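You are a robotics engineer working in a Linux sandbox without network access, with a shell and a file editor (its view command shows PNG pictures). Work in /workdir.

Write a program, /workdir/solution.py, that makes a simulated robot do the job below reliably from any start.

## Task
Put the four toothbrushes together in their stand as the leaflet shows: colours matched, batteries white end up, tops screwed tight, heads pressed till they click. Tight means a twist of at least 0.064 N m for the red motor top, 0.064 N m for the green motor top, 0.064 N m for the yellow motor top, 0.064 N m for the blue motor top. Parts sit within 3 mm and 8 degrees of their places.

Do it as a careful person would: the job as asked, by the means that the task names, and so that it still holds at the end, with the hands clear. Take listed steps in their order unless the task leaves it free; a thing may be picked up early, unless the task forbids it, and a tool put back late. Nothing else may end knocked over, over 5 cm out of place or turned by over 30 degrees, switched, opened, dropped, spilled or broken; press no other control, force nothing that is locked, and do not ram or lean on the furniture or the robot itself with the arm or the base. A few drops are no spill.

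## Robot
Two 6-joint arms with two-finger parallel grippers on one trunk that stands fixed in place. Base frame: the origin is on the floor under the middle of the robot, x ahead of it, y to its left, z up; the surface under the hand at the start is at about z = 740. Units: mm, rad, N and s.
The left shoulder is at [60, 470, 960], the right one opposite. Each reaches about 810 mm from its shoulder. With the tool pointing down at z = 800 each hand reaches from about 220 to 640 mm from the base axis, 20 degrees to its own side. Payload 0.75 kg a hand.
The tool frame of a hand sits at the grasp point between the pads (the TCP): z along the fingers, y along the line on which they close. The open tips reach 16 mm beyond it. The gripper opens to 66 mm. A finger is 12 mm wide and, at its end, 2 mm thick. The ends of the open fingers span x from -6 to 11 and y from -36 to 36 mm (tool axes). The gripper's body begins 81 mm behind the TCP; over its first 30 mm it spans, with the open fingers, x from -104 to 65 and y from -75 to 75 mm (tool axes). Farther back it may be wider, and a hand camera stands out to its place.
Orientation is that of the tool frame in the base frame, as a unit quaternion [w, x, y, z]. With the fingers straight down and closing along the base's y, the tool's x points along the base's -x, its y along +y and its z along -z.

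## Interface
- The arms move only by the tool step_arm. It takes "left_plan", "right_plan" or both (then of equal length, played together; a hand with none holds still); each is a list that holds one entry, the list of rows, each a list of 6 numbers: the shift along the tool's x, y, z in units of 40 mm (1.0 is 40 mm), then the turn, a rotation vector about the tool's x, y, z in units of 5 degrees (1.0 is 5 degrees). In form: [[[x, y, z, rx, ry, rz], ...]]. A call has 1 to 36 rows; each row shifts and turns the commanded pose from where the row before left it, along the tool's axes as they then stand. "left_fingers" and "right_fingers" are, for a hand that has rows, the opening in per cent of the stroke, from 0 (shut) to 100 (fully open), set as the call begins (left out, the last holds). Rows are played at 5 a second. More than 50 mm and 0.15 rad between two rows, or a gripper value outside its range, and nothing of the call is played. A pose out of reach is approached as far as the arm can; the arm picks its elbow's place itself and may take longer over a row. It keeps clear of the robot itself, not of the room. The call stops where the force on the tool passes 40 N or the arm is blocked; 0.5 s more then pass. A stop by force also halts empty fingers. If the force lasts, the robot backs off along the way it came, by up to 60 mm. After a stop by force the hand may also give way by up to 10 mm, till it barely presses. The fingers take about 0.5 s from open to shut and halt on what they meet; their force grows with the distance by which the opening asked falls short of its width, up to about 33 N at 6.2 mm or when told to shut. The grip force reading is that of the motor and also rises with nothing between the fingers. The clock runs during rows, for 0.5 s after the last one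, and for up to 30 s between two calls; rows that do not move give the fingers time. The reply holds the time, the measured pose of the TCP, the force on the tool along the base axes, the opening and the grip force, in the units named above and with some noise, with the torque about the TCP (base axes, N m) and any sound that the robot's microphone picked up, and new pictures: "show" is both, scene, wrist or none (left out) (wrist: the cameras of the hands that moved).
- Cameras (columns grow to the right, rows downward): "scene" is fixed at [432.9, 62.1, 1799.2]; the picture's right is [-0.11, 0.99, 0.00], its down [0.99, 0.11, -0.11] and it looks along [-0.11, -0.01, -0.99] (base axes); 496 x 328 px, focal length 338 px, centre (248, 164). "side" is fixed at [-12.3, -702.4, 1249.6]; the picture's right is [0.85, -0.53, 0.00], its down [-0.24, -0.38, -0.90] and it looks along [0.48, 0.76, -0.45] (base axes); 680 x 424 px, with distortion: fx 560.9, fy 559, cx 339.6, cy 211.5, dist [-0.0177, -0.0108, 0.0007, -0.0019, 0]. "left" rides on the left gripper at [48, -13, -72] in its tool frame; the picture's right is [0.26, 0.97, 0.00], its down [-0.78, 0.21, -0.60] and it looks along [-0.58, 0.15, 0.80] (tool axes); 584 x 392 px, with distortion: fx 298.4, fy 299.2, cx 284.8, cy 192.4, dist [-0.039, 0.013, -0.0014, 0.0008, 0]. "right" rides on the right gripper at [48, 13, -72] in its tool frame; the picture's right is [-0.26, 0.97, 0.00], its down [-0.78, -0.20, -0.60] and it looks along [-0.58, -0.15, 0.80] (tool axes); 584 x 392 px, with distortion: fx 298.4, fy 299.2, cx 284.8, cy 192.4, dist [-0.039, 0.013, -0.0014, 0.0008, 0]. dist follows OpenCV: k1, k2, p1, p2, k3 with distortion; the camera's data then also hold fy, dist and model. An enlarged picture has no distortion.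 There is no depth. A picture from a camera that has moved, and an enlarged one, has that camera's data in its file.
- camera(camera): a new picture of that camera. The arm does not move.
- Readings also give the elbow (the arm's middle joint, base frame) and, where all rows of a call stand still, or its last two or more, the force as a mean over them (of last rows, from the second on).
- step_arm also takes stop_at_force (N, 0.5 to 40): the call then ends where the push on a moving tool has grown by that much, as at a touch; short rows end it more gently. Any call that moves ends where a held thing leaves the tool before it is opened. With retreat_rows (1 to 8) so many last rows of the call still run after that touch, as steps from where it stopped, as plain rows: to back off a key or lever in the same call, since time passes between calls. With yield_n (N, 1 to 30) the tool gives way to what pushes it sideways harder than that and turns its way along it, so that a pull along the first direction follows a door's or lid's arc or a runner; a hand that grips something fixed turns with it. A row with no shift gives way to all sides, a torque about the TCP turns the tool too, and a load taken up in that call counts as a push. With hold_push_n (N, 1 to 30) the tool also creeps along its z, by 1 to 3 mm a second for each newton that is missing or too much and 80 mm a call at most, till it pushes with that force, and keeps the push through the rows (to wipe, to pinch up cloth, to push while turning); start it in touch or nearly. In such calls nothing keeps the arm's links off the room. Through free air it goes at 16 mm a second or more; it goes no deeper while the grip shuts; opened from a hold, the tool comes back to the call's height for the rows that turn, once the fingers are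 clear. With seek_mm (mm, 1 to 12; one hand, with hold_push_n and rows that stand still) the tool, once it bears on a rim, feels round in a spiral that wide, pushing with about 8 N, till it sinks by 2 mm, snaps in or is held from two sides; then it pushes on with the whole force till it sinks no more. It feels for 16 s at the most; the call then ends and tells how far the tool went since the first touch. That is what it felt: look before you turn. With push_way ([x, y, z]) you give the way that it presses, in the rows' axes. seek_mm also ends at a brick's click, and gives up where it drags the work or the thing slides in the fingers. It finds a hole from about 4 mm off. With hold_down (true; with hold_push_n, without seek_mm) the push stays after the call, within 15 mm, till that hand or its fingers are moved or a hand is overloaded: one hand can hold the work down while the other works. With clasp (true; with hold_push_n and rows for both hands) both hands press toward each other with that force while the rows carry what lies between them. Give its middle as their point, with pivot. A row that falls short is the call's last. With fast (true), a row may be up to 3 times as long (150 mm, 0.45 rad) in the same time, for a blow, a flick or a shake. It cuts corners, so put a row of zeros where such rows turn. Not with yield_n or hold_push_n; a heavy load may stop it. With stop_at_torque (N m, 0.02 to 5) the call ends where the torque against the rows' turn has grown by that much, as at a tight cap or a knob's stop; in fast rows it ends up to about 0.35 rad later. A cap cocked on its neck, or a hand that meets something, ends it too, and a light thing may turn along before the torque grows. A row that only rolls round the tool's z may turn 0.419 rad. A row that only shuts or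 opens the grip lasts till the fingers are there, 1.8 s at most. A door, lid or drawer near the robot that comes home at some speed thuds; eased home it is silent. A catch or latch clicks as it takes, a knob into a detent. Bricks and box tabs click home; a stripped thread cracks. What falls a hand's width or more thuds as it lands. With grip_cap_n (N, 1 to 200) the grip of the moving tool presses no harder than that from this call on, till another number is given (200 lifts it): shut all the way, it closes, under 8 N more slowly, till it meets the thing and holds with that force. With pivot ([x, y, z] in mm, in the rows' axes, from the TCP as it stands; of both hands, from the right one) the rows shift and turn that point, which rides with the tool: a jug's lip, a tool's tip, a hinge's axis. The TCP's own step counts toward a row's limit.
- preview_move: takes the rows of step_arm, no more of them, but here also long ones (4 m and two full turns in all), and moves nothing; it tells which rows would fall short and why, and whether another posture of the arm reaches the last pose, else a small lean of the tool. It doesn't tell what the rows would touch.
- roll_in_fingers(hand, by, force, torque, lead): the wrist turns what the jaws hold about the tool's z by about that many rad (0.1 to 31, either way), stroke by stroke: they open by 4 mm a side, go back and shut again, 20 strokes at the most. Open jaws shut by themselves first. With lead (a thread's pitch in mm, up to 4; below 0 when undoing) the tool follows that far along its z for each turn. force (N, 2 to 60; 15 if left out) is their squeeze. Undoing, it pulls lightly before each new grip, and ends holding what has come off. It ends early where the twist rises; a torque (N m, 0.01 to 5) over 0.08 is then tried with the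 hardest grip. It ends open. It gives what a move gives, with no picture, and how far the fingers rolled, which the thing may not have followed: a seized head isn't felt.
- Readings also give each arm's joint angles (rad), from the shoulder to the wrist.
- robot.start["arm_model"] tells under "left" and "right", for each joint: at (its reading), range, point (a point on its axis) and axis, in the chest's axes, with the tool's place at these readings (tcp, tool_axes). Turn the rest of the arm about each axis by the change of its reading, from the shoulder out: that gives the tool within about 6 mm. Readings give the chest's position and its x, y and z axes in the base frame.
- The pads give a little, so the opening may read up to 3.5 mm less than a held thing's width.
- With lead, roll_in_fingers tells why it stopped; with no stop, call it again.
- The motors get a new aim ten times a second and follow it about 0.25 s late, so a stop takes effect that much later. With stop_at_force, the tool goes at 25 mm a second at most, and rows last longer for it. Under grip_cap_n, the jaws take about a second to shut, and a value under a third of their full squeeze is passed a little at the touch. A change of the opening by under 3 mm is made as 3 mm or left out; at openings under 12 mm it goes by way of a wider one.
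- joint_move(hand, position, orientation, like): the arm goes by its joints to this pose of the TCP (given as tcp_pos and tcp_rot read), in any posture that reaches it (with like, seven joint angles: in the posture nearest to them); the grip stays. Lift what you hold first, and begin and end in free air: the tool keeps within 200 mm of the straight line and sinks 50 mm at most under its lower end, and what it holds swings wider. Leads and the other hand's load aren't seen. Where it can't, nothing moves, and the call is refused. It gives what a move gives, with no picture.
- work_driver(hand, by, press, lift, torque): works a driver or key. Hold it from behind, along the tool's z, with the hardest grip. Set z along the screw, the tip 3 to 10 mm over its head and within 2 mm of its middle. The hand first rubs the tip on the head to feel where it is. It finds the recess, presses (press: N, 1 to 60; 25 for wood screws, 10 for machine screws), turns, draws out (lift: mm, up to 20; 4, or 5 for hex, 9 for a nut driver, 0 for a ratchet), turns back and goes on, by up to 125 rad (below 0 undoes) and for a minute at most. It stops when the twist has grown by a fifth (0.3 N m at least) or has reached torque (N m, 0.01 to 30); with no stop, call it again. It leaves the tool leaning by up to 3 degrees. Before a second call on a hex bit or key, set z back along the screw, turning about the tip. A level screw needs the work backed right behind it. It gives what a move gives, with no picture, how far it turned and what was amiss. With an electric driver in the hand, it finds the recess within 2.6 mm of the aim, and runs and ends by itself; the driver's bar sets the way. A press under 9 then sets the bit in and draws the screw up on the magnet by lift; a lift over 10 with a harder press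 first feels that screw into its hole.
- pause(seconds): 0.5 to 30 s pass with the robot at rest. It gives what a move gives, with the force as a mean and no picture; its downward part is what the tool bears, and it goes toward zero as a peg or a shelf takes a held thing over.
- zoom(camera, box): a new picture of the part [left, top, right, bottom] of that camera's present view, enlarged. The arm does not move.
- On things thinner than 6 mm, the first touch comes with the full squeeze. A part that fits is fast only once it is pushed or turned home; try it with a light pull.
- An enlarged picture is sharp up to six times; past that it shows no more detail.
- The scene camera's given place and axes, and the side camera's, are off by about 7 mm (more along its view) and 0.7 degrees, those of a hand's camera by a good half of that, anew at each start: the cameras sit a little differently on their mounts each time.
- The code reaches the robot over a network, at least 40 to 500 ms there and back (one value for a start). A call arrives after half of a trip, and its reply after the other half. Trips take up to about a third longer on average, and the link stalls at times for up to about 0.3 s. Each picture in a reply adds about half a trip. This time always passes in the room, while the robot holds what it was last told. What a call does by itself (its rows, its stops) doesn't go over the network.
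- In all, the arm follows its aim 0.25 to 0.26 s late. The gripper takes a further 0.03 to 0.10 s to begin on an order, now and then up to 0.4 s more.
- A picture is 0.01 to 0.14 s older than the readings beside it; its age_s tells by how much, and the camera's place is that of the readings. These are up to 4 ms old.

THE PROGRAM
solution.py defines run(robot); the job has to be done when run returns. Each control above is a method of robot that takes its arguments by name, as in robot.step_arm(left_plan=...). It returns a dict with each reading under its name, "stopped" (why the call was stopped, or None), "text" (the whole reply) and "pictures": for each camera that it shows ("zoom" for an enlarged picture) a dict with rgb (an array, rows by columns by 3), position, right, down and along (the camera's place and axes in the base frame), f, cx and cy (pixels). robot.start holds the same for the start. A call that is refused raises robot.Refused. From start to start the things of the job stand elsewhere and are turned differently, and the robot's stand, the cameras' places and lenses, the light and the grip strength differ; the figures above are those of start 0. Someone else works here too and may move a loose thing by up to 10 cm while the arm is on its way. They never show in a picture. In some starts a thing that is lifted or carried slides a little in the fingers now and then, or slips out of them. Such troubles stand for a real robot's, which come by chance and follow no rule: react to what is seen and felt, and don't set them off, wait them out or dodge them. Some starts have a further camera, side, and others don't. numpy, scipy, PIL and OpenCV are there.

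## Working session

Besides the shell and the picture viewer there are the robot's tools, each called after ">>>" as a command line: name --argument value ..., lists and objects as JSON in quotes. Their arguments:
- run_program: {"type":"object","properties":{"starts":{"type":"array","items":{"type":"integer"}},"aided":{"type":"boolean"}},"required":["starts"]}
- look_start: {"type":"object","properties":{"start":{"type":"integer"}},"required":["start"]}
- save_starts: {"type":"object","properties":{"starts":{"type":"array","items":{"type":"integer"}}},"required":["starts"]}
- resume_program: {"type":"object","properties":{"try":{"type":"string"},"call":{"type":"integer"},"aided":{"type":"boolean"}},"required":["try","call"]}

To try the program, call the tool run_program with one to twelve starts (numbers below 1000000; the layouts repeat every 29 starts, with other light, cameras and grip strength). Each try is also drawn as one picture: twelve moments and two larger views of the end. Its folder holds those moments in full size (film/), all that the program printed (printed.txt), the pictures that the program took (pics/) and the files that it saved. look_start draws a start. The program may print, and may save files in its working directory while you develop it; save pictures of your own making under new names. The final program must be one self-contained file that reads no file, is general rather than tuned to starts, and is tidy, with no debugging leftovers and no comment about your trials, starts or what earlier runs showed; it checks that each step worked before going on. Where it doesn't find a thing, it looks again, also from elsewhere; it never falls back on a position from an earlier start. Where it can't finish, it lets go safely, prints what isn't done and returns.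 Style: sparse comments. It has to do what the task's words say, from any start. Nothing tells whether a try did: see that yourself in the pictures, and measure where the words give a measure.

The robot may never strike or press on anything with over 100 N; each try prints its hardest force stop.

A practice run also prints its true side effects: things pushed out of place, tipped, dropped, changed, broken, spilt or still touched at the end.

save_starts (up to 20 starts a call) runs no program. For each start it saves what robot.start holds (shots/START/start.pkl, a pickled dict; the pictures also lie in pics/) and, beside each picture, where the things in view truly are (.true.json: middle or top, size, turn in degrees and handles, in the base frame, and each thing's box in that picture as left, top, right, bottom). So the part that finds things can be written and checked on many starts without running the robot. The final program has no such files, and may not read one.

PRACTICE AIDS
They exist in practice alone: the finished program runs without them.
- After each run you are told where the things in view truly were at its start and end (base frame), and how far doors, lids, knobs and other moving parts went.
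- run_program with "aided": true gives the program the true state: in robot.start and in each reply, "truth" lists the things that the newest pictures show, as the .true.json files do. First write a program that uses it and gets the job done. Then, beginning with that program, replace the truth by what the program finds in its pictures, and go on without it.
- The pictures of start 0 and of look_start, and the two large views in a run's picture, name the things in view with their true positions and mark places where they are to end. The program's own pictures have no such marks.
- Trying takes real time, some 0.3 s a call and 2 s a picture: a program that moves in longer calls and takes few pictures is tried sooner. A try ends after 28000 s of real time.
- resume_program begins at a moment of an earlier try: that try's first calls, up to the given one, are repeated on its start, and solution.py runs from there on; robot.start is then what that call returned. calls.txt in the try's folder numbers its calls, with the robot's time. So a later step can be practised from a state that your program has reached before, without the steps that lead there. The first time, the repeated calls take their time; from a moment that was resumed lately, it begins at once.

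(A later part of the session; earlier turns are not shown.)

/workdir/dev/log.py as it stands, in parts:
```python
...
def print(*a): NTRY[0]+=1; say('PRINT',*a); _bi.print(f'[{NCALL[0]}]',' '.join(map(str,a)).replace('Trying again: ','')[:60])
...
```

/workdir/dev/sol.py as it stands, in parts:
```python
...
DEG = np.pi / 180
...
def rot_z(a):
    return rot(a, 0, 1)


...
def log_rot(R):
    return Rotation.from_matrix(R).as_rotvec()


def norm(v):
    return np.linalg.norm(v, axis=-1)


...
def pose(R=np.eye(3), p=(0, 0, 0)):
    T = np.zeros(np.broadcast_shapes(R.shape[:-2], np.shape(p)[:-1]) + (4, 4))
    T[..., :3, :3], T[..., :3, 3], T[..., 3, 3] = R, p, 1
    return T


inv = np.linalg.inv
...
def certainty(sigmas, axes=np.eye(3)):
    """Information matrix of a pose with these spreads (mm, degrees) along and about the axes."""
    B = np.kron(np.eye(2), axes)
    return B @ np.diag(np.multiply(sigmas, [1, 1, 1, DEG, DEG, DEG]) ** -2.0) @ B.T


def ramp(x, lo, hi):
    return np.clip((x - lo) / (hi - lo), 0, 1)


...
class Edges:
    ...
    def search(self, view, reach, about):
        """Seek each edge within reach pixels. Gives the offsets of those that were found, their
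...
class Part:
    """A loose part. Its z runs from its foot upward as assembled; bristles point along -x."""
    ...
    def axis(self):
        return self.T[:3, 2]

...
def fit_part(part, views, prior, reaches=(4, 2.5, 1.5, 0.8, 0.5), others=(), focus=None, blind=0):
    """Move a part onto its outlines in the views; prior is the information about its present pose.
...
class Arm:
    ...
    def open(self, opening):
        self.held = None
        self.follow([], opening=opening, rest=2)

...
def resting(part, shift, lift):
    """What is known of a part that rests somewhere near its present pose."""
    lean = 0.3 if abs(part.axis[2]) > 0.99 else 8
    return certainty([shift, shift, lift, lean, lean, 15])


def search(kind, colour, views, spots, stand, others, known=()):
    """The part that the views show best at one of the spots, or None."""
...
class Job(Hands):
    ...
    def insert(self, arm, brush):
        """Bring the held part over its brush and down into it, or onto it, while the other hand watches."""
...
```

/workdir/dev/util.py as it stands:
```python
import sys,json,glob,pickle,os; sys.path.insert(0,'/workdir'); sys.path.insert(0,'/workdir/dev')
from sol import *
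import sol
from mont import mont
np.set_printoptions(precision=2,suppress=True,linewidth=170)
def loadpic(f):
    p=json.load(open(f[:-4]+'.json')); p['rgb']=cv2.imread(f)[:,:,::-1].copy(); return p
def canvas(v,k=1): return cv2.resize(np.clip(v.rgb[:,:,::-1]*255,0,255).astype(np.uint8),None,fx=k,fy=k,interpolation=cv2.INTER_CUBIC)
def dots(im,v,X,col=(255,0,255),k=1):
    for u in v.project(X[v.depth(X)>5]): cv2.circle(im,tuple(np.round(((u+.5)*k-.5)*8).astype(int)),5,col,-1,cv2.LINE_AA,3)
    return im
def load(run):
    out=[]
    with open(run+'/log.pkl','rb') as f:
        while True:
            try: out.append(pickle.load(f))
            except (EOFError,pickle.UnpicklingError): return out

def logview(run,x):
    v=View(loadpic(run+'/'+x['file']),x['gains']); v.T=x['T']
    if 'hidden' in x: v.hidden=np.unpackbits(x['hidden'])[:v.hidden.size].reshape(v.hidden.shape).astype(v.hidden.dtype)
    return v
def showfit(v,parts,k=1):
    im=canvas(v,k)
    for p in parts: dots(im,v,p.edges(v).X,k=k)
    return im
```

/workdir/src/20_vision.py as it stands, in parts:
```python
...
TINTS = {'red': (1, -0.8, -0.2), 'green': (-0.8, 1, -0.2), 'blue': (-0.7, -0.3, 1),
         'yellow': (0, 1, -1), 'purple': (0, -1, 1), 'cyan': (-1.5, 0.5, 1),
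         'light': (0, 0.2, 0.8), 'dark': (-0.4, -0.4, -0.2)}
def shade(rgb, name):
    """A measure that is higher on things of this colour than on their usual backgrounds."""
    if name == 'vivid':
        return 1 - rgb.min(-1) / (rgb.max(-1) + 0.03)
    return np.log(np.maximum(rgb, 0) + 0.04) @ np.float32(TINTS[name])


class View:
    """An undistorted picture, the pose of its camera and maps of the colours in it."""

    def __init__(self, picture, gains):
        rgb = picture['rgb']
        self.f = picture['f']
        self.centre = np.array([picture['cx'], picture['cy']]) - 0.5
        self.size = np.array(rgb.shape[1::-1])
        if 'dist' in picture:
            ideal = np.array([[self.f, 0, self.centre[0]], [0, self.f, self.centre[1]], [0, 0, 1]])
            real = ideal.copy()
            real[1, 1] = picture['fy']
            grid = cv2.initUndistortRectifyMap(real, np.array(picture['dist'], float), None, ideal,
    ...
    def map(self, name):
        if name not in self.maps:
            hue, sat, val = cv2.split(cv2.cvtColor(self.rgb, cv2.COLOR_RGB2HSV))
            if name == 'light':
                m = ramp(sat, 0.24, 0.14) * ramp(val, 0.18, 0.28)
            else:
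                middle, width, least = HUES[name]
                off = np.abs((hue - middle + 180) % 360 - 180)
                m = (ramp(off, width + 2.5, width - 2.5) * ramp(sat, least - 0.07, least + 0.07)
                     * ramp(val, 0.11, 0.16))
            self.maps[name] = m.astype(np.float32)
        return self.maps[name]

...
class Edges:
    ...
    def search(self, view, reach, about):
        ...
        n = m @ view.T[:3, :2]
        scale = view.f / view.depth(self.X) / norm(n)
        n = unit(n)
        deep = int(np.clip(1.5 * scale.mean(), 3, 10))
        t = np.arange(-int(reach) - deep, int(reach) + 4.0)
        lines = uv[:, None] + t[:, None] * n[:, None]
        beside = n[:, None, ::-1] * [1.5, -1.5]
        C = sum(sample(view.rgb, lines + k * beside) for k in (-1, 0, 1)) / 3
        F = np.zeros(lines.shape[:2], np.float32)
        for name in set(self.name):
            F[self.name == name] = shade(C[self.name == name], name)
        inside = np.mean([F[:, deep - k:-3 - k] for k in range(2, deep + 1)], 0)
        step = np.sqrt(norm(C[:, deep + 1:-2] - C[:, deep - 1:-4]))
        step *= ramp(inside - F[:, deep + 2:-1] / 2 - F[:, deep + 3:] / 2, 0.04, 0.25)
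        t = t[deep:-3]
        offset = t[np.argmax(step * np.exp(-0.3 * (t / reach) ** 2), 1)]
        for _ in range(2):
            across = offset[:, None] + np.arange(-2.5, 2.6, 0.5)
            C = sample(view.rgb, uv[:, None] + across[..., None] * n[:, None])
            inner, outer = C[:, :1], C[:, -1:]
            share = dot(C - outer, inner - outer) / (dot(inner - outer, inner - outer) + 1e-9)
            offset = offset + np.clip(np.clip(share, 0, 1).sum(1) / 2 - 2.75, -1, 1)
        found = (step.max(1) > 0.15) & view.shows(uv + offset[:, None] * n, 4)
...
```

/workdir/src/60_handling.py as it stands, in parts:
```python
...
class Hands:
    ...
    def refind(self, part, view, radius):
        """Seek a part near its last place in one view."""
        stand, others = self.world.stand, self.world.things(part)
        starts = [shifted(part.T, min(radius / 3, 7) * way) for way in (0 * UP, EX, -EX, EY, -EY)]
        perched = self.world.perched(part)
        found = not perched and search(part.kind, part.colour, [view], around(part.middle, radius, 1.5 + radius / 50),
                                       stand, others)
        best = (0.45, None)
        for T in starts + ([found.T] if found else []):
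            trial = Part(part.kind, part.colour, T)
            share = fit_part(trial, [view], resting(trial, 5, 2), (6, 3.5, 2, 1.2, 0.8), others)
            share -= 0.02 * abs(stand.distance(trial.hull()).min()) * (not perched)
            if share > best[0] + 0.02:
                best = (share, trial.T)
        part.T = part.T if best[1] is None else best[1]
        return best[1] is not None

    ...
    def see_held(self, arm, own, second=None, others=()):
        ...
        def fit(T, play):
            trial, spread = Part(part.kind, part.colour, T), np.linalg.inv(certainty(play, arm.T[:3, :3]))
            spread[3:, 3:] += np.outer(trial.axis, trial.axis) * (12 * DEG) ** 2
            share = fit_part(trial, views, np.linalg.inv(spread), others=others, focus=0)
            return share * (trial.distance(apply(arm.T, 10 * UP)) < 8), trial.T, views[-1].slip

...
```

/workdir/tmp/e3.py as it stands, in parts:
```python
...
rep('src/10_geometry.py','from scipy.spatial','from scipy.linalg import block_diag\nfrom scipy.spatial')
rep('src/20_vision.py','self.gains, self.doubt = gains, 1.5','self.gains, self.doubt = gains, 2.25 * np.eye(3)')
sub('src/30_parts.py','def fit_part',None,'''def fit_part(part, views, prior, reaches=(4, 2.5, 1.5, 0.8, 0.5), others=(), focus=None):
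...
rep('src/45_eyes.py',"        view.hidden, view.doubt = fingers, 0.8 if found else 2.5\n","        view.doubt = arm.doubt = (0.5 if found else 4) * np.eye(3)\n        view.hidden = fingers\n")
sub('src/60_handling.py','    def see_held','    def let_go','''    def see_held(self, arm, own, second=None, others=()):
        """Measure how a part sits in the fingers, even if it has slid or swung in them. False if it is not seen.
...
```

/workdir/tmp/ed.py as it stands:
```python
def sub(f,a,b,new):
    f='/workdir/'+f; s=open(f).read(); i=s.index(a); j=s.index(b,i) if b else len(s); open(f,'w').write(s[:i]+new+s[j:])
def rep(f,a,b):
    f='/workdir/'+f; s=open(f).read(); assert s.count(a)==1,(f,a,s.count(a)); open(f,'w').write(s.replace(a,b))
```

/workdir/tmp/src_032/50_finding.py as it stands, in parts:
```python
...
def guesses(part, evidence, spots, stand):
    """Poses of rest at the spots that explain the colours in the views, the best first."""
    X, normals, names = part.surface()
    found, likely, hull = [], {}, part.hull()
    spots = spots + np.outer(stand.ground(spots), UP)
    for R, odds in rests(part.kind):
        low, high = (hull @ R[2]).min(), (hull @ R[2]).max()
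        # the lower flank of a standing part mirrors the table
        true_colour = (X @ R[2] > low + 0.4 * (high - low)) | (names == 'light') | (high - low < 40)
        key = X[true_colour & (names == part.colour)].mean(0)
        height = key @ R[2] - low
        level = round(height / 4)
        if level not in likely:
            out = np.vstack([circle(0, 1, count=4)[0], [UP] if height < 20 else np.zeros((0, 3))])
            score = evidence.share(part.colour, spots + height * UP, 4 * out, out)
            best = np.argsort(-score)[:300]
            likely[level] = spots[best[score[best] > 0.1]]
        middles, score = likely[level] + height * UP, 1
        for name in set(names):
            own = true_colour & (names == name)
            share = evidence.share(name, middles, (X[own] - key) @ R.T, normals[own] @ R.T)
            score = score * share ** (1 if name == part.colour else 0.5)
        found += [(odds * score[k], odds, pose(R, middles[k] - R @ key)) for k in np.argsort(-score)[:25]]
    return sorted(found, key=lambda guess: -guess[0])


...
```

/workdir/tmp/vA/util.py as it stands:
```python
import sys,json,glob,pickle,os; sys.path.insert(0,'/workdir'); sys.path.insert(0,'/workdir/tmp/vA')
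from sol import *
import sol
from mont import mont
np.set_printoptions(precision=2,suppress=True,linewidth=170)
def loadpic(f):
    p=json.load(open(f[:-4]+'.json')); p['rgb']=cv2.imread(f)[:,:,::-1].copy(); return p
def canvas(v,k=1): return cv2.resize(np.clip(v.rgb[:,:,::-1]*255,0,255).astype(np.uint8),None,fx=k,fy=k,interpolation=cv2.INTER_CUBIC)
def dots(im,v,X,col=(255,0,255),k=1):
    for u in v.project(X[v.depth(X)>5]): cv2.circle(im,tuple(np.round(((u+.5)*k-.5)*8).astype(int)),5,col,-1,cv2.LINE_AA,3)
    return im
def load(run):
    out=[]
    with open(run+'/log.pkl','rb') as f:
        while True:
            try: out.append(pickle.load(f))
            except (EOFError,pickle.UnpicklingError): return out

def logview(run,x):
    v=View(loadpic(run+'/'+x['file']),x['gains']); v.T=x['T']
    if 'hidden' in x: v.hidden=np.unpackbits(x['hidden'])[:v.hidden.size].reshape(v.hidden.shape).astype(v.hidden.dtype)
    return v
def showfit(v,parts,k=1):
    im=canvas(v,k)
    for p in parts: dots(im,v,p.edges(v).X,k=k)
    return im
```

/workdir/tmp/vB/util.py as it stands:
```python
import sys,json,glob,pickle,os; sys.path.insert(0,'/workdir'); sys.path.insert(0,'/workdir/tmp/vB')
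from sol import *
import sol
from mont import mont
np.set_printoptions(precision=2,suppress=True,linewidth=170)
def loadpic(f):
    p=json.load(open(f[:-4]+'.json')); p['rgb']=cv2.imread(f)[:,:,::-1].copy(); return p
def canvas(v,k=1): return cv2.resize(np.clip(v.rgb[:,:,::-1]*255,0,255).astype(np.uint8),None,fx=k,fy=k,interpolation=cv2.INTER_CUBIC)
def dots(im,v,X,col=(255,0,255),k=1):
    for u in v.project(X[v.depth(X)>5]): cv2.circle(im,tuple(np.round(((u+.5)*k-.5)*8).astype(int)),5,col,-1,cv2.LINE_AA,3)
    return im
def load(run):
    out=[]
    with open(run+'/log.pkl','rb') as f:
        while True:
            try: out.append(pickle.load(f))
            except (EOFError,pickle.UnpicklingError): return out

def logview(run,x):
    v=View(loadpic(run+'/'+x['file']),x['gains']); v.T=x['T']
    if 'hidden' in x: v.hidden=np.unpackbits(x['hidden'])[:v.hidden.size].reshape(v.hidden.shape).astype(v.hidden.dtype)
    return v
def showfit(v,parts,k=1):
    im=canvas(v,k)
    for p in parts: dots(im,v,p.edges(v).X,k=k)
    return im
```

View /workdir/tmp/m.png

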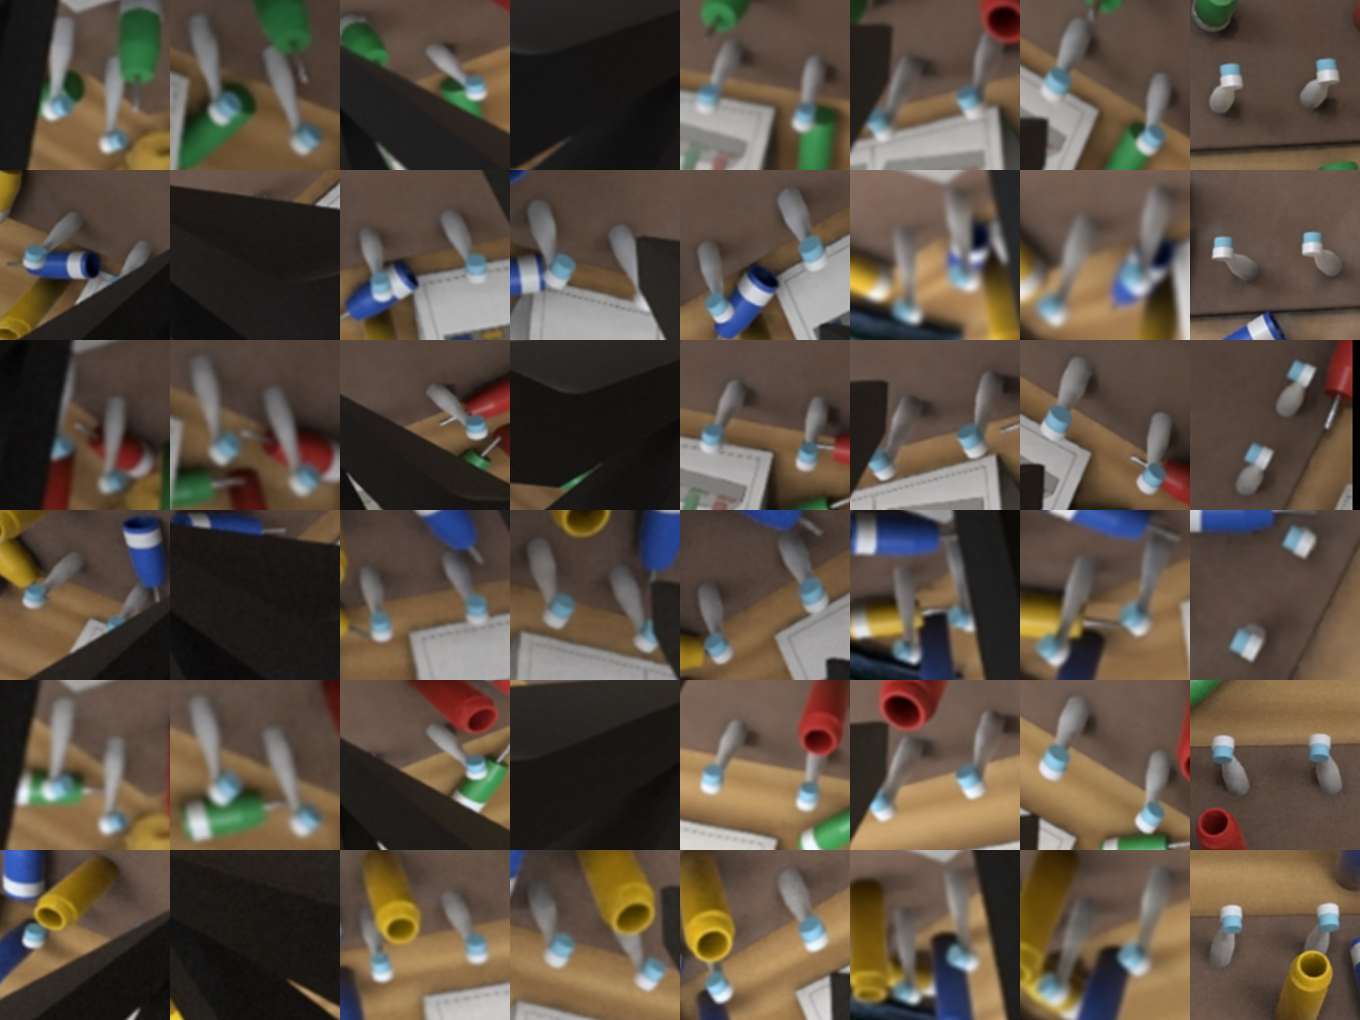

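```bash
cd /workdir && cat tmp/ed.py; cp dev/sol.py tmp/sol033.py; export OMP_NUM_THREADS=1 OPENBLAS_NUM_THREADS=1; (time python3 dev/replay.py 033_start117 head > tmp/r1.txt; python3 dev/replay.py 033_start118 head >> tmp/r1.txt ) 2>&1 | grep real; cat tmp/r1.txt
```

```text
def sub(f,a,b,new):
    f='/workdir/'+f; s=open(f).read(); i=s.index(a); j=s.index(b,i) if b else len(s); open(f,'w').write(s[:i]+new+s[j:])
def rep(f,a,b):
    f='/workdir/'+f; s=open(f).read(); assert s.count(a)==1,(f,a,s.count(a)); open(f,'w').write(s.replace(a,b))
real	0m19.893s
117 761 hea F 1 [nan nan nan nan] [0.7, 0.79, 0.41, 0.22] 11
117 764 hea   1 [nan nan nan nan] [0.66, 0.74, 0.4, 0.3] 11
117 796 hea F 1 [-0.   1.5  0.8 -0.6] [0.71, 0.83, 0.48, 0.35] 11
117 799 hea   1 [0.3 1.6 0.3 0.1] [0.73, 0.73, 0.53, 0.32] 11
117 824 hea F 1 [-3.4  2.1 -0.7  1.8] [0.8, 0.76, 0.39, 0.24] 11
117 827 hea   1 [-3.   1.9 -1.7 -0.9] [0.71, 0.81, 0.52, 0.15] 11
117 839 hea   1 [-3.   0.3 -1.  -1.4] [0.76, 0.79, 0.49, 0.19] 11
117 849 hea F 1 [-6.7  0.5 -6.3  1.7] [0.86, 0.79, 0.41, 0.26] 11
117 853 hea   1 [-4.8  1.6 -3.3 -0.9] [0.76, 0.85, 0.44, 0.19] 11
117 911 hea F 0 [-0.4 -3.4  1.1 -0.3] [0.75, 0.61, 0.28, 0.22] 11
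117 914 hea   1 [-1.8 -1.4 -0.2  2.8] [0.77, 0.67, 0.45, 0.24] 11
117 927 hea   1 [-2.1 -1.7 -0.9 -2.6] [0.83, 0.58, 0.44, 0.12] 11
117 938 hea F 1 [-5.2 -0.7 -0.6 -1.9] [0.87, 0.72, 0.4, 0.23] 11
117 942 hea   0 [-5.4 -0.8 -0.7 -3.5] [0.88, 0.82, 0.35, 0.26] 11
117 953 hea   0 [-5.5 -1.2 -1.1 -3.7] [0.88, 0.71, 0.35, 0.15] 11
('battery', False) 4 seen 4 searched 1 median [-0.   0.3  0.4 -0.5] p80 [1.1 0.8 2.5 0.8] max [2.2 1.5 5.1 1. ]
('battery', True) 4 seen 4 searched 0 median [ 0.1  0.4  0.1 -0.1] p80 [1.  0.6 0.5 0.4] max [1.  0.7 0.9 0.5]
('handle', False) 4 seen 4 searched 0
('handle', True) 4 seen 4 searched 0
('head', False) 9 seen 7 searched 9 median [-3.  -0.3 -1.  -1.1] p80 [5.1 1.7 1.4 3.2] max [5.5 1.9 3.3 3.7]
('head', True) 6 seen 5 searched 6 median [-3.4  0.5 -0.6 -0.3] p80 [5.5 2.3 2.1 1.8] max [6.7 3.4 6.3 1.9]
('ring', False) 4 seen 4 searched 0 median [-0.  -0.2  0.2 -0.8] p80 [0.6 0.3 0.7 0.9] max [0.7 0.4 0.7 0.9]
('ring', True) 4 seen 4 searched 0 median [-0.  -0.3  0.6  0.6] p80 [0.4 0.4 1.3 1.2] max [0.4 0.4 1.4 1.3]
('top', False) 10 seen 10 searched 0 median [-0.4  0.4 -0.5 -0. ] p80 [1.4 0.6 0.7 0.7] max [1.8 1.2 1.  0.8]
('top', True) 4 seen 4 searched 0 median [ 0.2  0.  -0.5 -0.3] p80 [1.3 0.5 0.6 0.4] max [1.9 0.6 0.6 0.5]
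118 728 hea F 1 [nan nan nan nan] [0.78, 0.71, 0.43, 0.23] 11
118 731 hea   1 [nan nan nan nan] [0.74, 0.67, 0.37, 0.21] 11
118 788 hea F 0 [nan nan nan nan] [0.77, 0.0, 0.31, 0.34] 11
118 791 hea   0 [nan nan nan nan] [0.76, 0.83, 0.27, 0.15] 11
118 812 hea F 1 [nan nan nan nan] [0.77, 0.0, 0.59, 0.63] 11
118 815 hea   1 [nan nan nan nan] [0.83, 0.79, 0.55, 0.6] 11
118 825 hea   1 [nan nan nan nan] [0.86, 0.78, 0.59, 0.64] 11
118 833 hea F 1 [nan nan nan nan] [0.85, 0.0, 0.59, 0.58] 11
118 837 hea   1 [nan nan nan nan] [0.64, 0.76, 0.61] 3
118 848 hea   1 [nan nan nan nan] [0.73, 0.7, 0.66] 3
118 857 hea F 0 [nan nan nan nan] [0.9, 0.0, 0.3, 0.34] 11
118 860 hea   0 [nan nan nan nan] [0.81, 0.7, 0.35, 0.34] 11
118 881 hea F 1 [nan nan nan nan] [0.77, 0.78, 0.37, 0.2] 11
118 884 hea   1 [nan nan nan nan] [0.87, 0.74, 0.43, 0.09] 11
118 931 hea F 0 [-0.2  1.4  1.7 -0.9] [0.64, 0.85, 0.33, 0.18] 11
118 934 hea   1 [0.3 1.  0.1 1.2] [0.87, 0.73, 0.49, 0.29] 11
118 982 hea F 1 [-0.7  1.5  0.  -0.2] [0.76, 0.73, 0.44, 0.38] 11
118 985 hea   1 [-0.7  0.7  0.3 -0.2] [0.62, 0.73, 0.5, 0.49] 11
118 1011 hea F 0 [nan nan nan nan] [0.75, 0.83, 0.29, 0.23] 11
118 1014 hea   1 [nan nan nan nan] [0.77, 0.76, 0.51, 0.26] 11
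118 1026 hea   1 [nan nan nan nan] [0.74, 0.73, 0.56, 0.14] 11
118 1036 hea F 1 [nan nan nan nan] [0.83, 0.83, 0.4, 0.22] 11
118 1040 hea   0 [nan nan nan nan] [0.7, 0.67, 0.36, 0.31] 11
118 1052 hea   0 [nan nan nan nan] [0.74, 0.84, 0.35, 0.07] 11
118 1060 hea F 1 [nan nan nan nan] [0.86, 0.86, 0.42, 0.2] 11
118 1064 hea   1 [nan nan nan nan] [0.85, 0.84, 0.45, 0.24] 11
('battery', False) 4 seen 4 searched 0 median [ 0.1  0.2  0.1 -0.1] p80 [0.6 0.6 0.5 1.1] max [0.8 1.1 0.8 1.4]
('battery', True) 4 seen 4 searched 0 median [-0.2  0.   0.2  0.1] p80 [0.5 0.5 0.6 0.4] max [0.6 0.5 0.8 0.6]
('handle', False) 4 seen 4 searched 0
('handle', True) 4 seen 4 searched 0
('head', False) 15 seen 11 searched 13 median [-0.2  0.9  0.2  0.5] p80 [0.6 0.9 0.2 1. ] max [0.7 1.  0.3 1.2]
('head', True) 11 seen 7 searched 11 median [-0.4  1.4  0.9 -0.5] p80 [0.6 1.4 1.4 0.7] max [0.7 1.5 1.7 0.9]
('ring', False) 4 seen 4 searched 1 median [-0.3  0.3 -0.2 -0.3] p80 [ 0.5  0.6  0.3 72.1] max [  0.7   1.    0.4 178. ]
('ring', True) 4 seen 4 searched 1 median [-0.3 -0.6 -0.2  1.1] p80 [ 0.6  0.8  0.4 76.2] max [  0.8   0.8   0.8 177.1]
('top', False) 10 seen 10 searched 0 median [ 0.5  0.  -0.4 -0.2] p80 [1.  1.  0.7 0.8] max [1.8 1.  0.9 1.8]
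('top', True) 4 seen 4 searched 0 median [ 0.3 -0.7 -0.4 -0.2] p80 [0.5 0.7 0.5 0.3] max [0.6 0.8 0.5 0.4]
```

```bash
cd /workdir && cat > tmp/e.py <<'E'
import sys; sys.path.insert(0,'/workdir/tmp')
from ed import *
f='src/20_vision.py'
rep(f,'''    return np.log(np.maximum(rgb, 0) + 0.04) @ np.float32(TINTS[name])

''','''    return np.log(np.maximum(rgb, 0) + 0.04) @ np.float32(TINTS[name])


def contrast(inner, outer, name):
    """How well the colours on the two sides of an edge suit a thing of this colour. Pale things may be
    lighter or darker than what lies behind them."""
    if name not in ('white', 'cyan'):
        return ramp(shade(inner, name) - shade(outer, name), 0.04, 0.25)
    tone = np.log(np.maximum(inner, 0) + 0.04) - np.log(np.maximum(outer, 0) + 0.04)
    differs = np.maximum(ramp(np.ptp(tone, axis=-1), 0.04, 0.2), 0.7 * ramp(np.abs(tone.mean(-1)), 0.05, 0.25))
    vivid, blue = shade(inner, 'vivid'), shade(inner, 'cyan')
    suits = ramp(vivid, 0.32, 0.22) if name == 'white' else ramp(blue, 0.05, 0.25) * ramp(vivid, 0.65, 0.55)
    return differs * suits * ramp(inner.max(-1), 0.1, 0.18)

''')
sub(f,"        F = np.zeros(lines.shape[:2], np.float32)","        t = t[deep:-3]",'''        inner = np.mean([C[:, deep - k:-3 - k] for k in range(2, deep + 1)], 0)
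        outer = (C[:, deep + 2:-1] + C[:, deep + 3:]) / 2
        step = np.sqrt(norm(C[:, deep + 1:-2] - C[:, deep - 1:-4]))
        for name in set(self.name):
            step[self.name == name] *= contrast(inner[self.name == name], outer[self.name == name], name)
''')
rep(f,"""            if name == 'light':
                m = ramp(sat, 0.24, 0.14) * ramp(val, 0.18, 0.28)""","""            if name in ('light', 'white'):
                m = ramp(sat, 0.24, 0.14) * ramp(val, 0.18, 0.28)""")
s=open('/workdir/src/30_parts.py').read().replace("'light'","'white'"); open('/workdir/src/30_parts.py','w').write(s)
rep('src/50_finding.py',"(names == 'light')","(names == 'white')")
E
python3 tmp/e.py; python3 build.py; export OMP_NUM_THREADS=1 OPENBLAS_NUM_THREADS=1; python3 dev/replay.py 033_start117 head > tmp/r1.txt & python3 dev/replay.py 033_start118 head > tmp/r2.txt; wait; cat tmp/r1.txt tmp/r2.txt | grep -v "^('handle\|^('batt\|^('ring\|^('top"
```

```text
117 761 hea F 1 [nan nan nan nan] [0.75, 0.77, 0.86] 3
117 764 hea   1 [nan nan nan nan] [0.65, 0.73, 0.85] 3
117 796 hea F 1 [ 0.1  1.5  0.8 -0.3] [0.68, 0.76, 0.57, 0.15] 11
117 799 hea   1 [0.5 1.8 0.3 0.4] [0.74, 0.73, 0.68] 3
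117 824 hea F 1 [-0.4  0.1  0.2  2.7] [0.83, 0.75, 0.63] 3
117 827 hea   1 [-0.2  1.8 -0.4 -0. ] [0.71, 0.81, 0.66] 3
117 839 hea   1 [0.  0.6 0.1 0.3] [0.76, 0.78, 0.6, 0.15] 11
117 849 hea F 1 [-0.2 -1.   1.1  0.5] [0.86, 0.86, 0.4, 0.73] 11
117 853 hea   1 [ 0.2  0.4  0.9 -0.9] [0.73, 0.85, 0.47, 0.19] 11
117 911 hea F 1 [ 0.3 -1.1  1.5  0.2] [0.81, 0.61, 0.74] 3
117 914 hea   1 [-0.2 -1.3  1.   0.3] [0.79, 0.65, 0.73] 3
117 927 hea   1 [ 0.4 -1.7  0.3  0.4] [0.85, 0.6, 0.85] 3
117 938 hea F 1 [-0.9 -0.6  0.3 -0.2] [0.84, 0.72, 0.53, 0.38] 11
117 942 hea   1 [-0.7 -0.7  0.4  0.9] [0.88, 0.79, 0.79] 3
117 953 hea   1 [-0.4 -1.1  0.1  0.2] [0.88, 0.72, 0.77] 3
('head', False) 9 seen 9 searched 2 median [-0.1 -0.1  0.3  0.3] p80 [0.5 1.8 0.7 0.7] max [0.7 1.8 1.  0.9]
('head', True) 6 seen 6 searched 3 median [-0.2 -0.6  0.8  0.2] p80 [0.5 1.2 1.2 1. ] max [0.9 1.5 1.5 2.7]
118 728 hea F 1 [nan nan nan nan] [0.78, 0.68, 0.8] 3
118 731 hea   1 [nan nan nan nan] [0.76, 0.65, 0.83] 3
118 788 hea F 1 [nan nan nan nan] [0.78, 0.0, 0.52, 0.48] 11
118 791 hea   1 [nan nan nan nan] [0.74, 0.83, 0.59, 0.18] 11
118 812 hea F 1 [nan nan nan nan] [0.82, 0.0, 0.8] 3
118 815 hea   1 [nan nan nan nan] [0.84, 0.77, 0.71] 3
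118 825 hea   1 [nan nan nan nan] [0.86, 0.8, 0.84] 3
118 833 hea F 1 [nan nan nan nan] [0.87, 0.0, 0.88] 3
118 837 hea   1 [nan nan nan nan] [0.6, 0.73, 0.86] 3
118 848 hea   1 [nan nan nan nan] [0.73, 0.71, 0.85] 3
118 857 hea F 1 [nan nan nan nan] [0.87, 0.0, 0.7] 3
118 860 hea   1 [nan nan nan nan] [0.8, 0.7, 0.8] 3
118 881 hea F 1 [nan nan nan nan] [0.84, 0.78, 0.72] 3
118 884 hea   1 [nan nan nan nan] [0.87, 0.74, 0.69] 3
118 931 hea F 1 [-0.5  1.4  0.8 -0.7] [0.65, 0.81, 0.63] 3
118 934 hea   1 [-0.5  1.1 -0.   0.3] [0.87, 0.75, 0.73] 3
118 982 hea F 1 [-0.8  1.4 -0.  -0.2] [0.71, 0.69, 0.85] 3
118 985 hea   1 [-1.1  1.1  0.1 -0.5] [0.6, 0.75, 0.8] 3
118 1011 hea F 1 [nan nan nan nan] [0.78, 0.83, 0.74] 3
118 1014 hea   1 [nan nan nan nan] [0.78, 0.76, 0.65] 3
118 1026 hea   1 [nan nan nan nan] [0.76, 0.72, 0.48, 0.09] 11
118 1036 hea F 1 [nan nan nan nan] [0.77, 0.83, 0.28, 0.16] 11
118 1040 hea   1 [nan nan nan nan] [0.69, 0.7, 0.47, 0.23] 11
118 1052 hea   1 [nan nan nan nan] [0.73, 0.84, 0.45, 0.13] 11
118 1060 hea F 1 [nan nan nan nan] [0.86, 0.85, 0.47, 0.16] 11
118 1064 hea   1 [nan nan nan nan] [0.84, 0.84, 0.41, 0.23] 11
('head', False) 15 seen 15 searched 5 median [-0.8  1.1  0.  -0.1] p80 [1.  1.1 0.1 0.5] max [1.1 1.1 0.1 0.5]
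('head', True) 11 seen 11 searched 3 median [-0.6  1.4  0.4 -0.4] p80 [0.7 1.4 0.6 0.6] max [0.8 1.4 0.8 0.7]
```

```bash
cd /workdir && export OMP_NUM_THREADS=1 OPENBLAS_NUM_THREADS=1; SHOW="788 1026 1036 1040 1060 1064" python3 dev/replay.py 033_start118 >/dev/null
```

```text
(no output)
```

View /workdir/tmp/m.png

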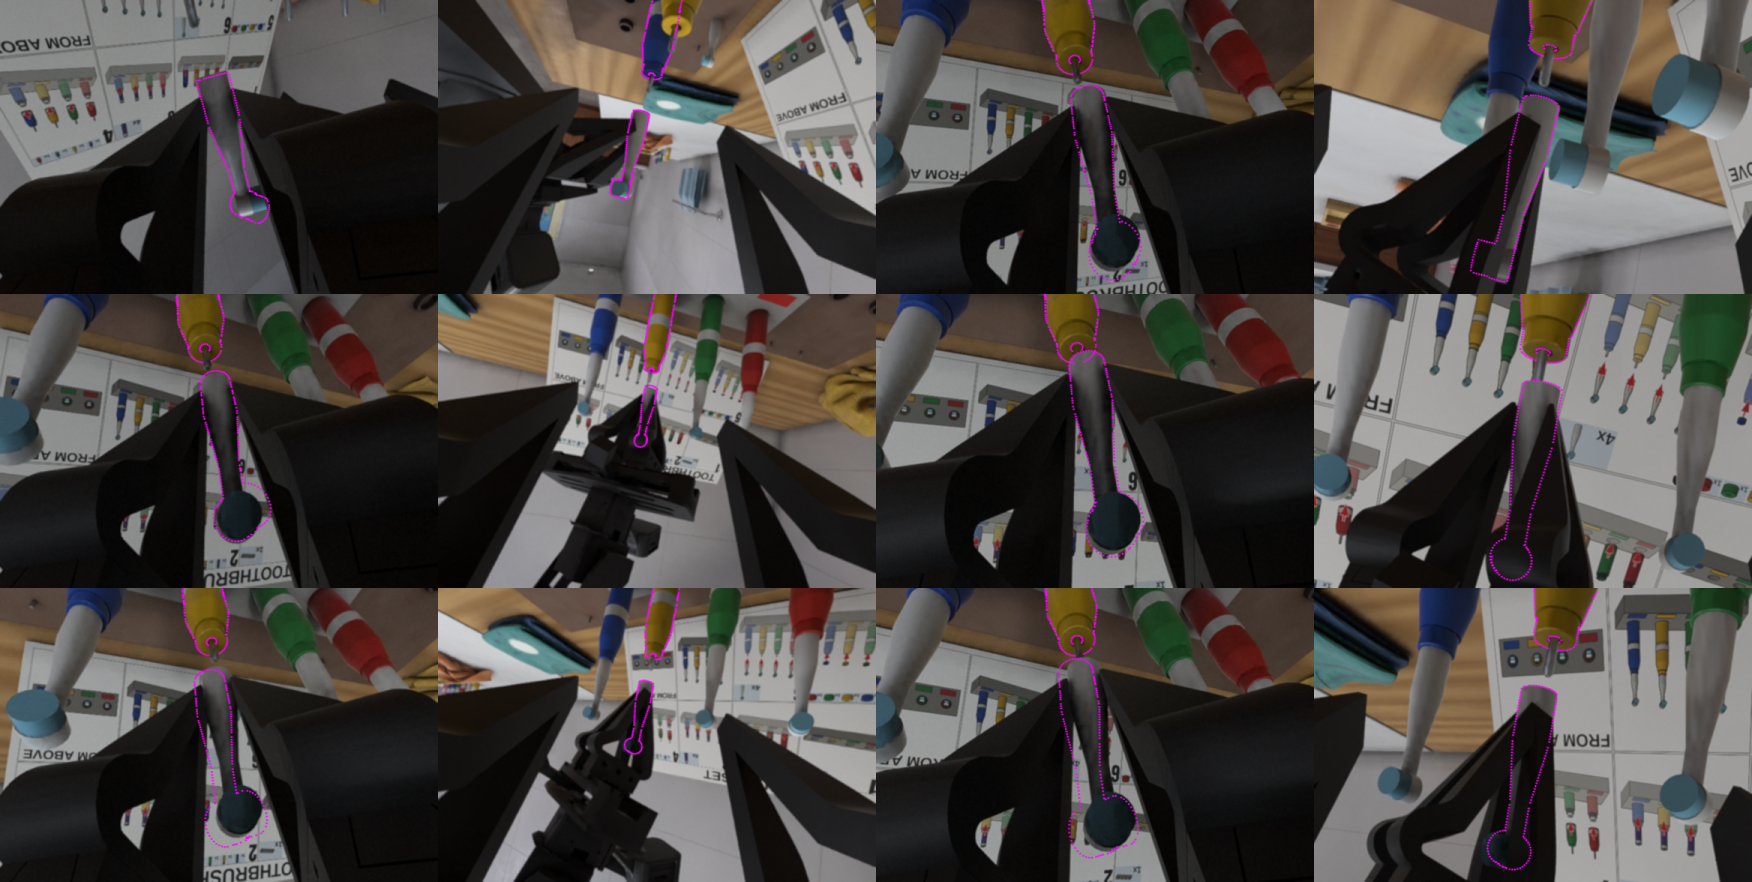

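```bash
cd /workdir && cat > tmp/e.py <<'E'
import sys; sys.path.insert(0,'/workdir/tmp')
from ed import *
f='src/20_vision.py'
sub(f,"    vivid, blue = shade(inner","\n\n\nclass View",'''    chroma = np.ptp(inner, axis=-1) / (inner.max(-1) + 0.04)
    suits = ramp(chroma, 0.25, 0.15) if name == 'white' else ramp(shade(inner, 'cyan'), 0.05, 0.25)
    return differs * suits * ramp(inner.max(-1), -0.05, 0.18)''')
f='src/60_handling.py'
rep(f,"""            trial, spread = Part(part.kind, part.colour, T), np.linalg.inv(certainty(play, arm.T[:3, :3]))
            spread[3:, 3:] += np.outer(trial.axis, trial.axis) * (12 * DEG) ** 2
            share = fit_part(trial, views, np.linalg.inv(spread), others=others, focus=0)
""","""            trial = Part(part.kind, part.colour, T)
            share = fit_part(trial, views, certainty(play, arm.T[:3, :3]), others=others, focus=0)
""")
E
python3 tmp/e.py; python3 build.py; cat > dev/rm.py <<'E'
import sys; sys.path.insert(0,'/workdir/dev')
from util import *
import re
rng=np.random.default_rng(0); IM=[]
for run in sorted(glob.glob('/workdir/runs/'+sys.argv[1]+'*')):
    L=load(run); calls={x['n']:x for x in L if x['kind']=='call'}; out=[]
    for x in L:
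        if x['kind']=='fit' and x['tag']==sys.argv[2] and x['parts'][0].kind=='head':
            p=x['parts'][0]; v=logview(run,x)
            tr=[t for t in calls[x['n']]['r'].get('truth') or [] if 'head' in t['name'] and norm(t['centre']-p.middle)<25]
            if p.axis[2]<.98: continue
            ty=tr[0]['yaw']+90 if tr else np.nan; res=[]
            for d in (-10,0,10):
                q=copy(p); q.T=pose(rot_z((d+np.nan_to_num(ty))*DEG),p.T[:3,3])
                s=fit_part(q,[v],resting(q,3,2),(3.5,2,1.2,.8,.5)); res.append((log_rot(q.T[:3,:3])[2]/DEG,s))
            res=np.array(res); out.append(f"{x['n']}:{ty:.0f}|{log_rot(p.T[:3,:3])[2]/DEG:.0f}>{'/'.join(f'{a:.0f}' for a in res[:,0])}({res[1,1]:.2f})")
            if f"{run[-3:]}:{x['n']}" in sys.argv: IM.append(showfit(v,[q]))
    print(run[-3:],*out)
if IM:
    IM=[cv2.resize(i,(438,294),interpolation=cv2.INTER_AREA) for i in IM]; IM+=[0*IM[0]]*(-len(IM)%4); cv2.imwrite('/workdir/tmp/m.png',np.vstack([np.hstack(IM[i:i+4]) for i in range(0,len(IM),4)]))
E
export OMP_NUM_THREADS=1 OPENBLAS_NUM_THREADS=1; python3 dev/rm.py 033 measure > tmp/r1.txt & python3 dev/rm.py 033 inspect > tmp/r2.txt; wait; cat tmp/r1.txt tmp/r2.txt;  python3 dev/replay.py 033_start117 head > tmp/r1.txt & python3 dev/replay.py 033_start118 head > tmp/r2.txt; wait; cat tmp/r1.txt tmp/r2.txt | grep "hea " | awk '{print $2, $(NF-1)}' | tr '\n' ' '
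```

```text
116
117 752:nan|0>0/0/0(0.94) 784:0|-0>-0/-0/-0(0.90) 815:0|0>-0/-0/-0(0.64) 898:0|1>1/1/1(0.61)
118 720:nan|0>0/0/0(0.94) 872:nan|-9>-9/-9/-9(0.74) 901:nan|7>8/8/8(0.71) 923:0|-0>-0/-0/-0(0.93) 948:12|10>11/11/11(0.64) 974:0|-0>-0/-0/-0(0.86) 1002:nan|-0>-0/-0/-0(0.74)
119
120 863:nan|-0>-0/-0/-0(0.95)
121 771:0|-0>-0/-0/-0(0.91) 802:0|-2>-1/-1/-1(0.64) 857:0|-1>-1/-1/-1(0.94)
122 899:nan|0>0/0/0(0.95) 957:nan|21>22/23/23(0.40) 980:nan|6>6/6/6(0.79) 1002:0|0>0/0/0(0.88) 1034:nan|-0>-0/-0/0(0.56) 1096:6|6>6/6/6(0.80)
123 918:nan|0>0/0/0(0.89) 949:nan|0>0/0/0(0.89) 965:nan|32>29/29/29(0.54) 968:nan|29>25/30/30(0.62) 1019:nan|59>5/28/29(0.77) 1064:nan|44>-31/-27/46(0.51) 1094:nan|-4>-3/-3/-3(0.91) 1137:4|4>4/4/4(0.93)
124
125 960:nan|-1>-1/-1/-1(0.89)
126
127 773:nan|-0>-0/-0/-0(0.87) 854:0|-58>-10/3/17(0.14) 857:0|1>-0/-0/13(0.61)
116
117 781:nan|4>-17/4/4(0.92) 812:-3|-4>-3/-3/-3(0.75) 876:nan|-0>-10/0/10(0.10) 976:nan|-0>-11/-1/9(0.13)
118 899:nan|6>1/2/6(0.86) 921:nan|1>1/1/11(0.59) 944:12|14>15/16/16(0.68) 971:-3|-3>-21/-2/-2(0.78) 999:3|2>5/5/5(0.88) 1090:nan|-0>-8/-3/-4(0.20)
119
120
121 800:5|3>4/2/7(0.85) 834:3|3>-7/2/2(0.70) 882:-2|-3>-2/-1/-1(0.90)
122 955:nan|21>-35/21/22(0.86) 977:nan|7>7/7/7(0.47) 1000:nan|3>2/3/3(0.48) 1031:-3|-4>-20/-3/-3(0.73) 1072:nan|-0>-9/1/11(0.14) 1123:0|-1>-2/-1/-1(0.83)
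123 947:nan|-1>-0/-0/10(0.83) 1090:nan|1>-21/-4/6(0.65) 1114:nan|-2>-0/0/0(0.83) 1166:-1|-3>-1/-1/-1(0.90)
124
125 989:nan|13>-25/15/15(0.85)
126
127 810:nan|-0>5/11/5(0.20)
761 0.91] 764 0.91] 796 0.87] 799 0.93] 824 0.83] 827 0.91] 839 0.89] 849 0.78] 853 0.81] 911 0.94] 914 0.88] 927 0.93] 938 0.4] 942 0.91] 953 0.91] 728 0.88] 731 0.89] 788 0.44] 791 0.62] 812 0.86] 815 0.74] 825 0.88] 833 0.88] 837 0.88] 848 0.86] 857 0.79] 860 0.91] 881 0.93] 884 0.86] 931 0.75] 934 0.82] 982 0.9] 985 0.91] 1011 0.81] 1014 0.81] 1026 0.87] 1036 0.22] 1040 0.84] 1052 0.81] 1060 0.25] 1064 0.21] 
```

```bash
cd /workdir && cat > tmp/a.py <<'E'
import sys; sys.path.insert(0,'/workdir/dev')
from util import *
import re
for run in sorted(glob.glob('/workdir/runs/033*')):
    L=load(run); calls={x['n']:x for x in L if x['kind']=='call'}; T=open(run+'/log.txt').read().split('\n')
    for i,l in enumerate(T):
        if re.search(r'\] +(!! )?press',l):
            n=int(l[1:].split()[0]); b=[t for t in T[:i] if ' bear ' in t][-1]; m=int(b[1:].split()[0])
            side='left' if 'left_plan' in calls[n]['kw'] else 'right'
            if n-m>14: m=n-3; b='foot [regrip]'
            p0=np.array(calls[m]['r'].get(side+'_tcp_pos',[0,0,0]))
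            print(run[-3:],n,re.search(r'foot (\[.*?\])',b)[1],' '.join(f"{calls[k]['r'][side+'_tcp_pos'][2]-p0[2]:.1f}/{calls[k]['r'][side+'_wrist_force'][2]:.0f}{'*'*('snap' in calls[k]['r']['text'])}{'!'*bool(calls[k]['r']['stopped'])}" for k in range(m,n+1) if side+'_tcp_pos' in calls[k]['r']), (np.array(calls[n]['r'][side+'_tcp_pos'])-p0)[:2])
E
python3 tmp/a.py
```

```text
117 775 [  1.1  -1.1 145.7] 0.0/4 -0.4/7 -0.5/12 -0.4/16 -2.1/20 -13.7/19 -25.4/23* -24.5/0 [-0.6 -1.3]
117 809 [ -0.1  -1.2 143.6] 0.0/3 -2.4/10 -4.2/17 -4.9/19 -9.0/22* -8.9/4 [-0.4  1.8]
117 865 [  0.9  -0.9 146.3] 0.0/5 -0.2/9 -0.2/11 -0.1/18 -0.3/19 -0.6/24 -1.3/26 -25.6/17 -35.1/31 -35.4/7 [0.6 3.3]
117 965 [ -1.9   6.5 134.7] 0.0/11 -0.3/12 -0.7/14 -1.1/18 -1.2/15 -1.1/23 -1.4/26 -1.5/23 -1.6/26 -0.7/8 [-1.4  0.3]
118 745 [  2.1  -1.6 146.5] 0.0/3 -0.3/17 -0.1/15 -0.2/18 -0.6/20 -32.1/7 -69.6/7 -110.7/12 -130.8/5! [-15.5   1. ]
118 893 [  2.2   0.4 143.8] 0.0/6 -2.9/8 -5.5/13 -6.1/17 -6.6/19 -10.0/19* -10.4/4 [ 0.  -0.6]
118 916 [regrip] 0.0/23 -0.1/27 -3.0/29 -2.3/5 [-0.5  0.5]
118 941 [  1.8   0.5 145.7] 0.0/5 -4.3/8 -6.9/17 -11.1/17* -10.9/10 [0.  1.3]
118 966 [regrip] 0.0/27 -2.3/28 -3.8/29 -3.5/8 [-1.   0.8]
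118 996 [  0.5  -0.4 145. ] 0.0/7 -3.4/6 -5.1/14 -7.4/17 -10.1/20* -9.9/6 [-0.7  1.3]
118 1079 [  1.6   3.1 144.5] 0.0/7 -0.1/6 0.0/13 -0.2/15 -0.5/21 -0.6/19 -0.9/22 -1.3/30 -1.6/26 -0.9/4 [-0.1 -1.2]
121 794 [  1.   -0.4 143. ] 0.0/4 -2.4/8 -3.2/16 -4.6/17 -8.0/17* -8.1/7 [-0.2 -0.8]
121 831 [  0.7   0.4 144.8] 0.0/5 -4.7/9 -6.3/15 -10.4/18* -10.1/5 [ 0.4 -0.3]
121 879 [  1.3  -1.2 142.8] 0.0/4 -1.8/10 -3.0/13 -3.9/18 -8.6/19* -8.3/6 [-0.2  1.3]
122 949 [  3.7   1.4 139.2] 0.0/6 -2.5/6 -6.8/15 -8.4/17* -9.2/10 [ 1.3 -0.6]
122 972 [regrip] 0.0/27 -2.2/27 -3.9/30 -3.1/3 [-2.9  0. ]
122 995 [regrip] 0.0/27 -0.1/27 -2.6/31 -2.3/7 [-1.2 -0.3]
122 1028 [  0.3  -0.7 144.1] 0.0/5 -2.1/4 -3.4/13 -5.2/20 -5.4/19 -9.5/17* -8.8/1 [-2.   2.2]
122 1061 [  1.9   2.8 136.4] 0.0/11 -0.1/15 0.0/8 -0.1/12 -0.3/15 -0.3/21 -0.6/22 -55.8/2 -113.4/12 -113.3/3 [-11.1 -10.7]
122 1120 [  0.7  -0.5 144. ] 0.0/5 -0.5/6 -3.3/12 -4.9/19 -8.3/20* -8.1/-4 [-1.3  0.3]
123 941 [ -0.    1.2 145.3] 0.0/6 -3.9/11 -5.7/13 -6.4/19 -10.6/16* -10.4/4 [ 0.2 -0.8]
123 1087 [  1.4   1.4 145.2] 0.0/5 -4.5/9 -6.0/13 -6.6/16 -11.0/18* -10.8/7 [ 1.3 -1.2]
123 1109 [regrip] 0.0/29 -3.3/26 -11.7/25 -11.9/14 [-3.   0.8]
123 1163 [  5.6   0.5 140.9] 0.0/3! -0.1/11 -1.6/16 -2.0/18 -6.3/20* -6.2/12 [-0.1  0.9]
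125 983 [  2.1  -0.  145.8] 0.0/5 -1.5/7 -4.6/10 -5.8/18 -6.3/19 -6.8/24 -11.2/25* -11.0/5 [-1.  -1.5]
127 799 [  2.4   3.5 136.7] 0.0/7 -0.4/15 -0.6/20 -0.7/20 -0.6/20 -0.6/22 -0.9/25 -0.8/32 -1.1/34 -0.6/11 [-0.5  0.2]
```

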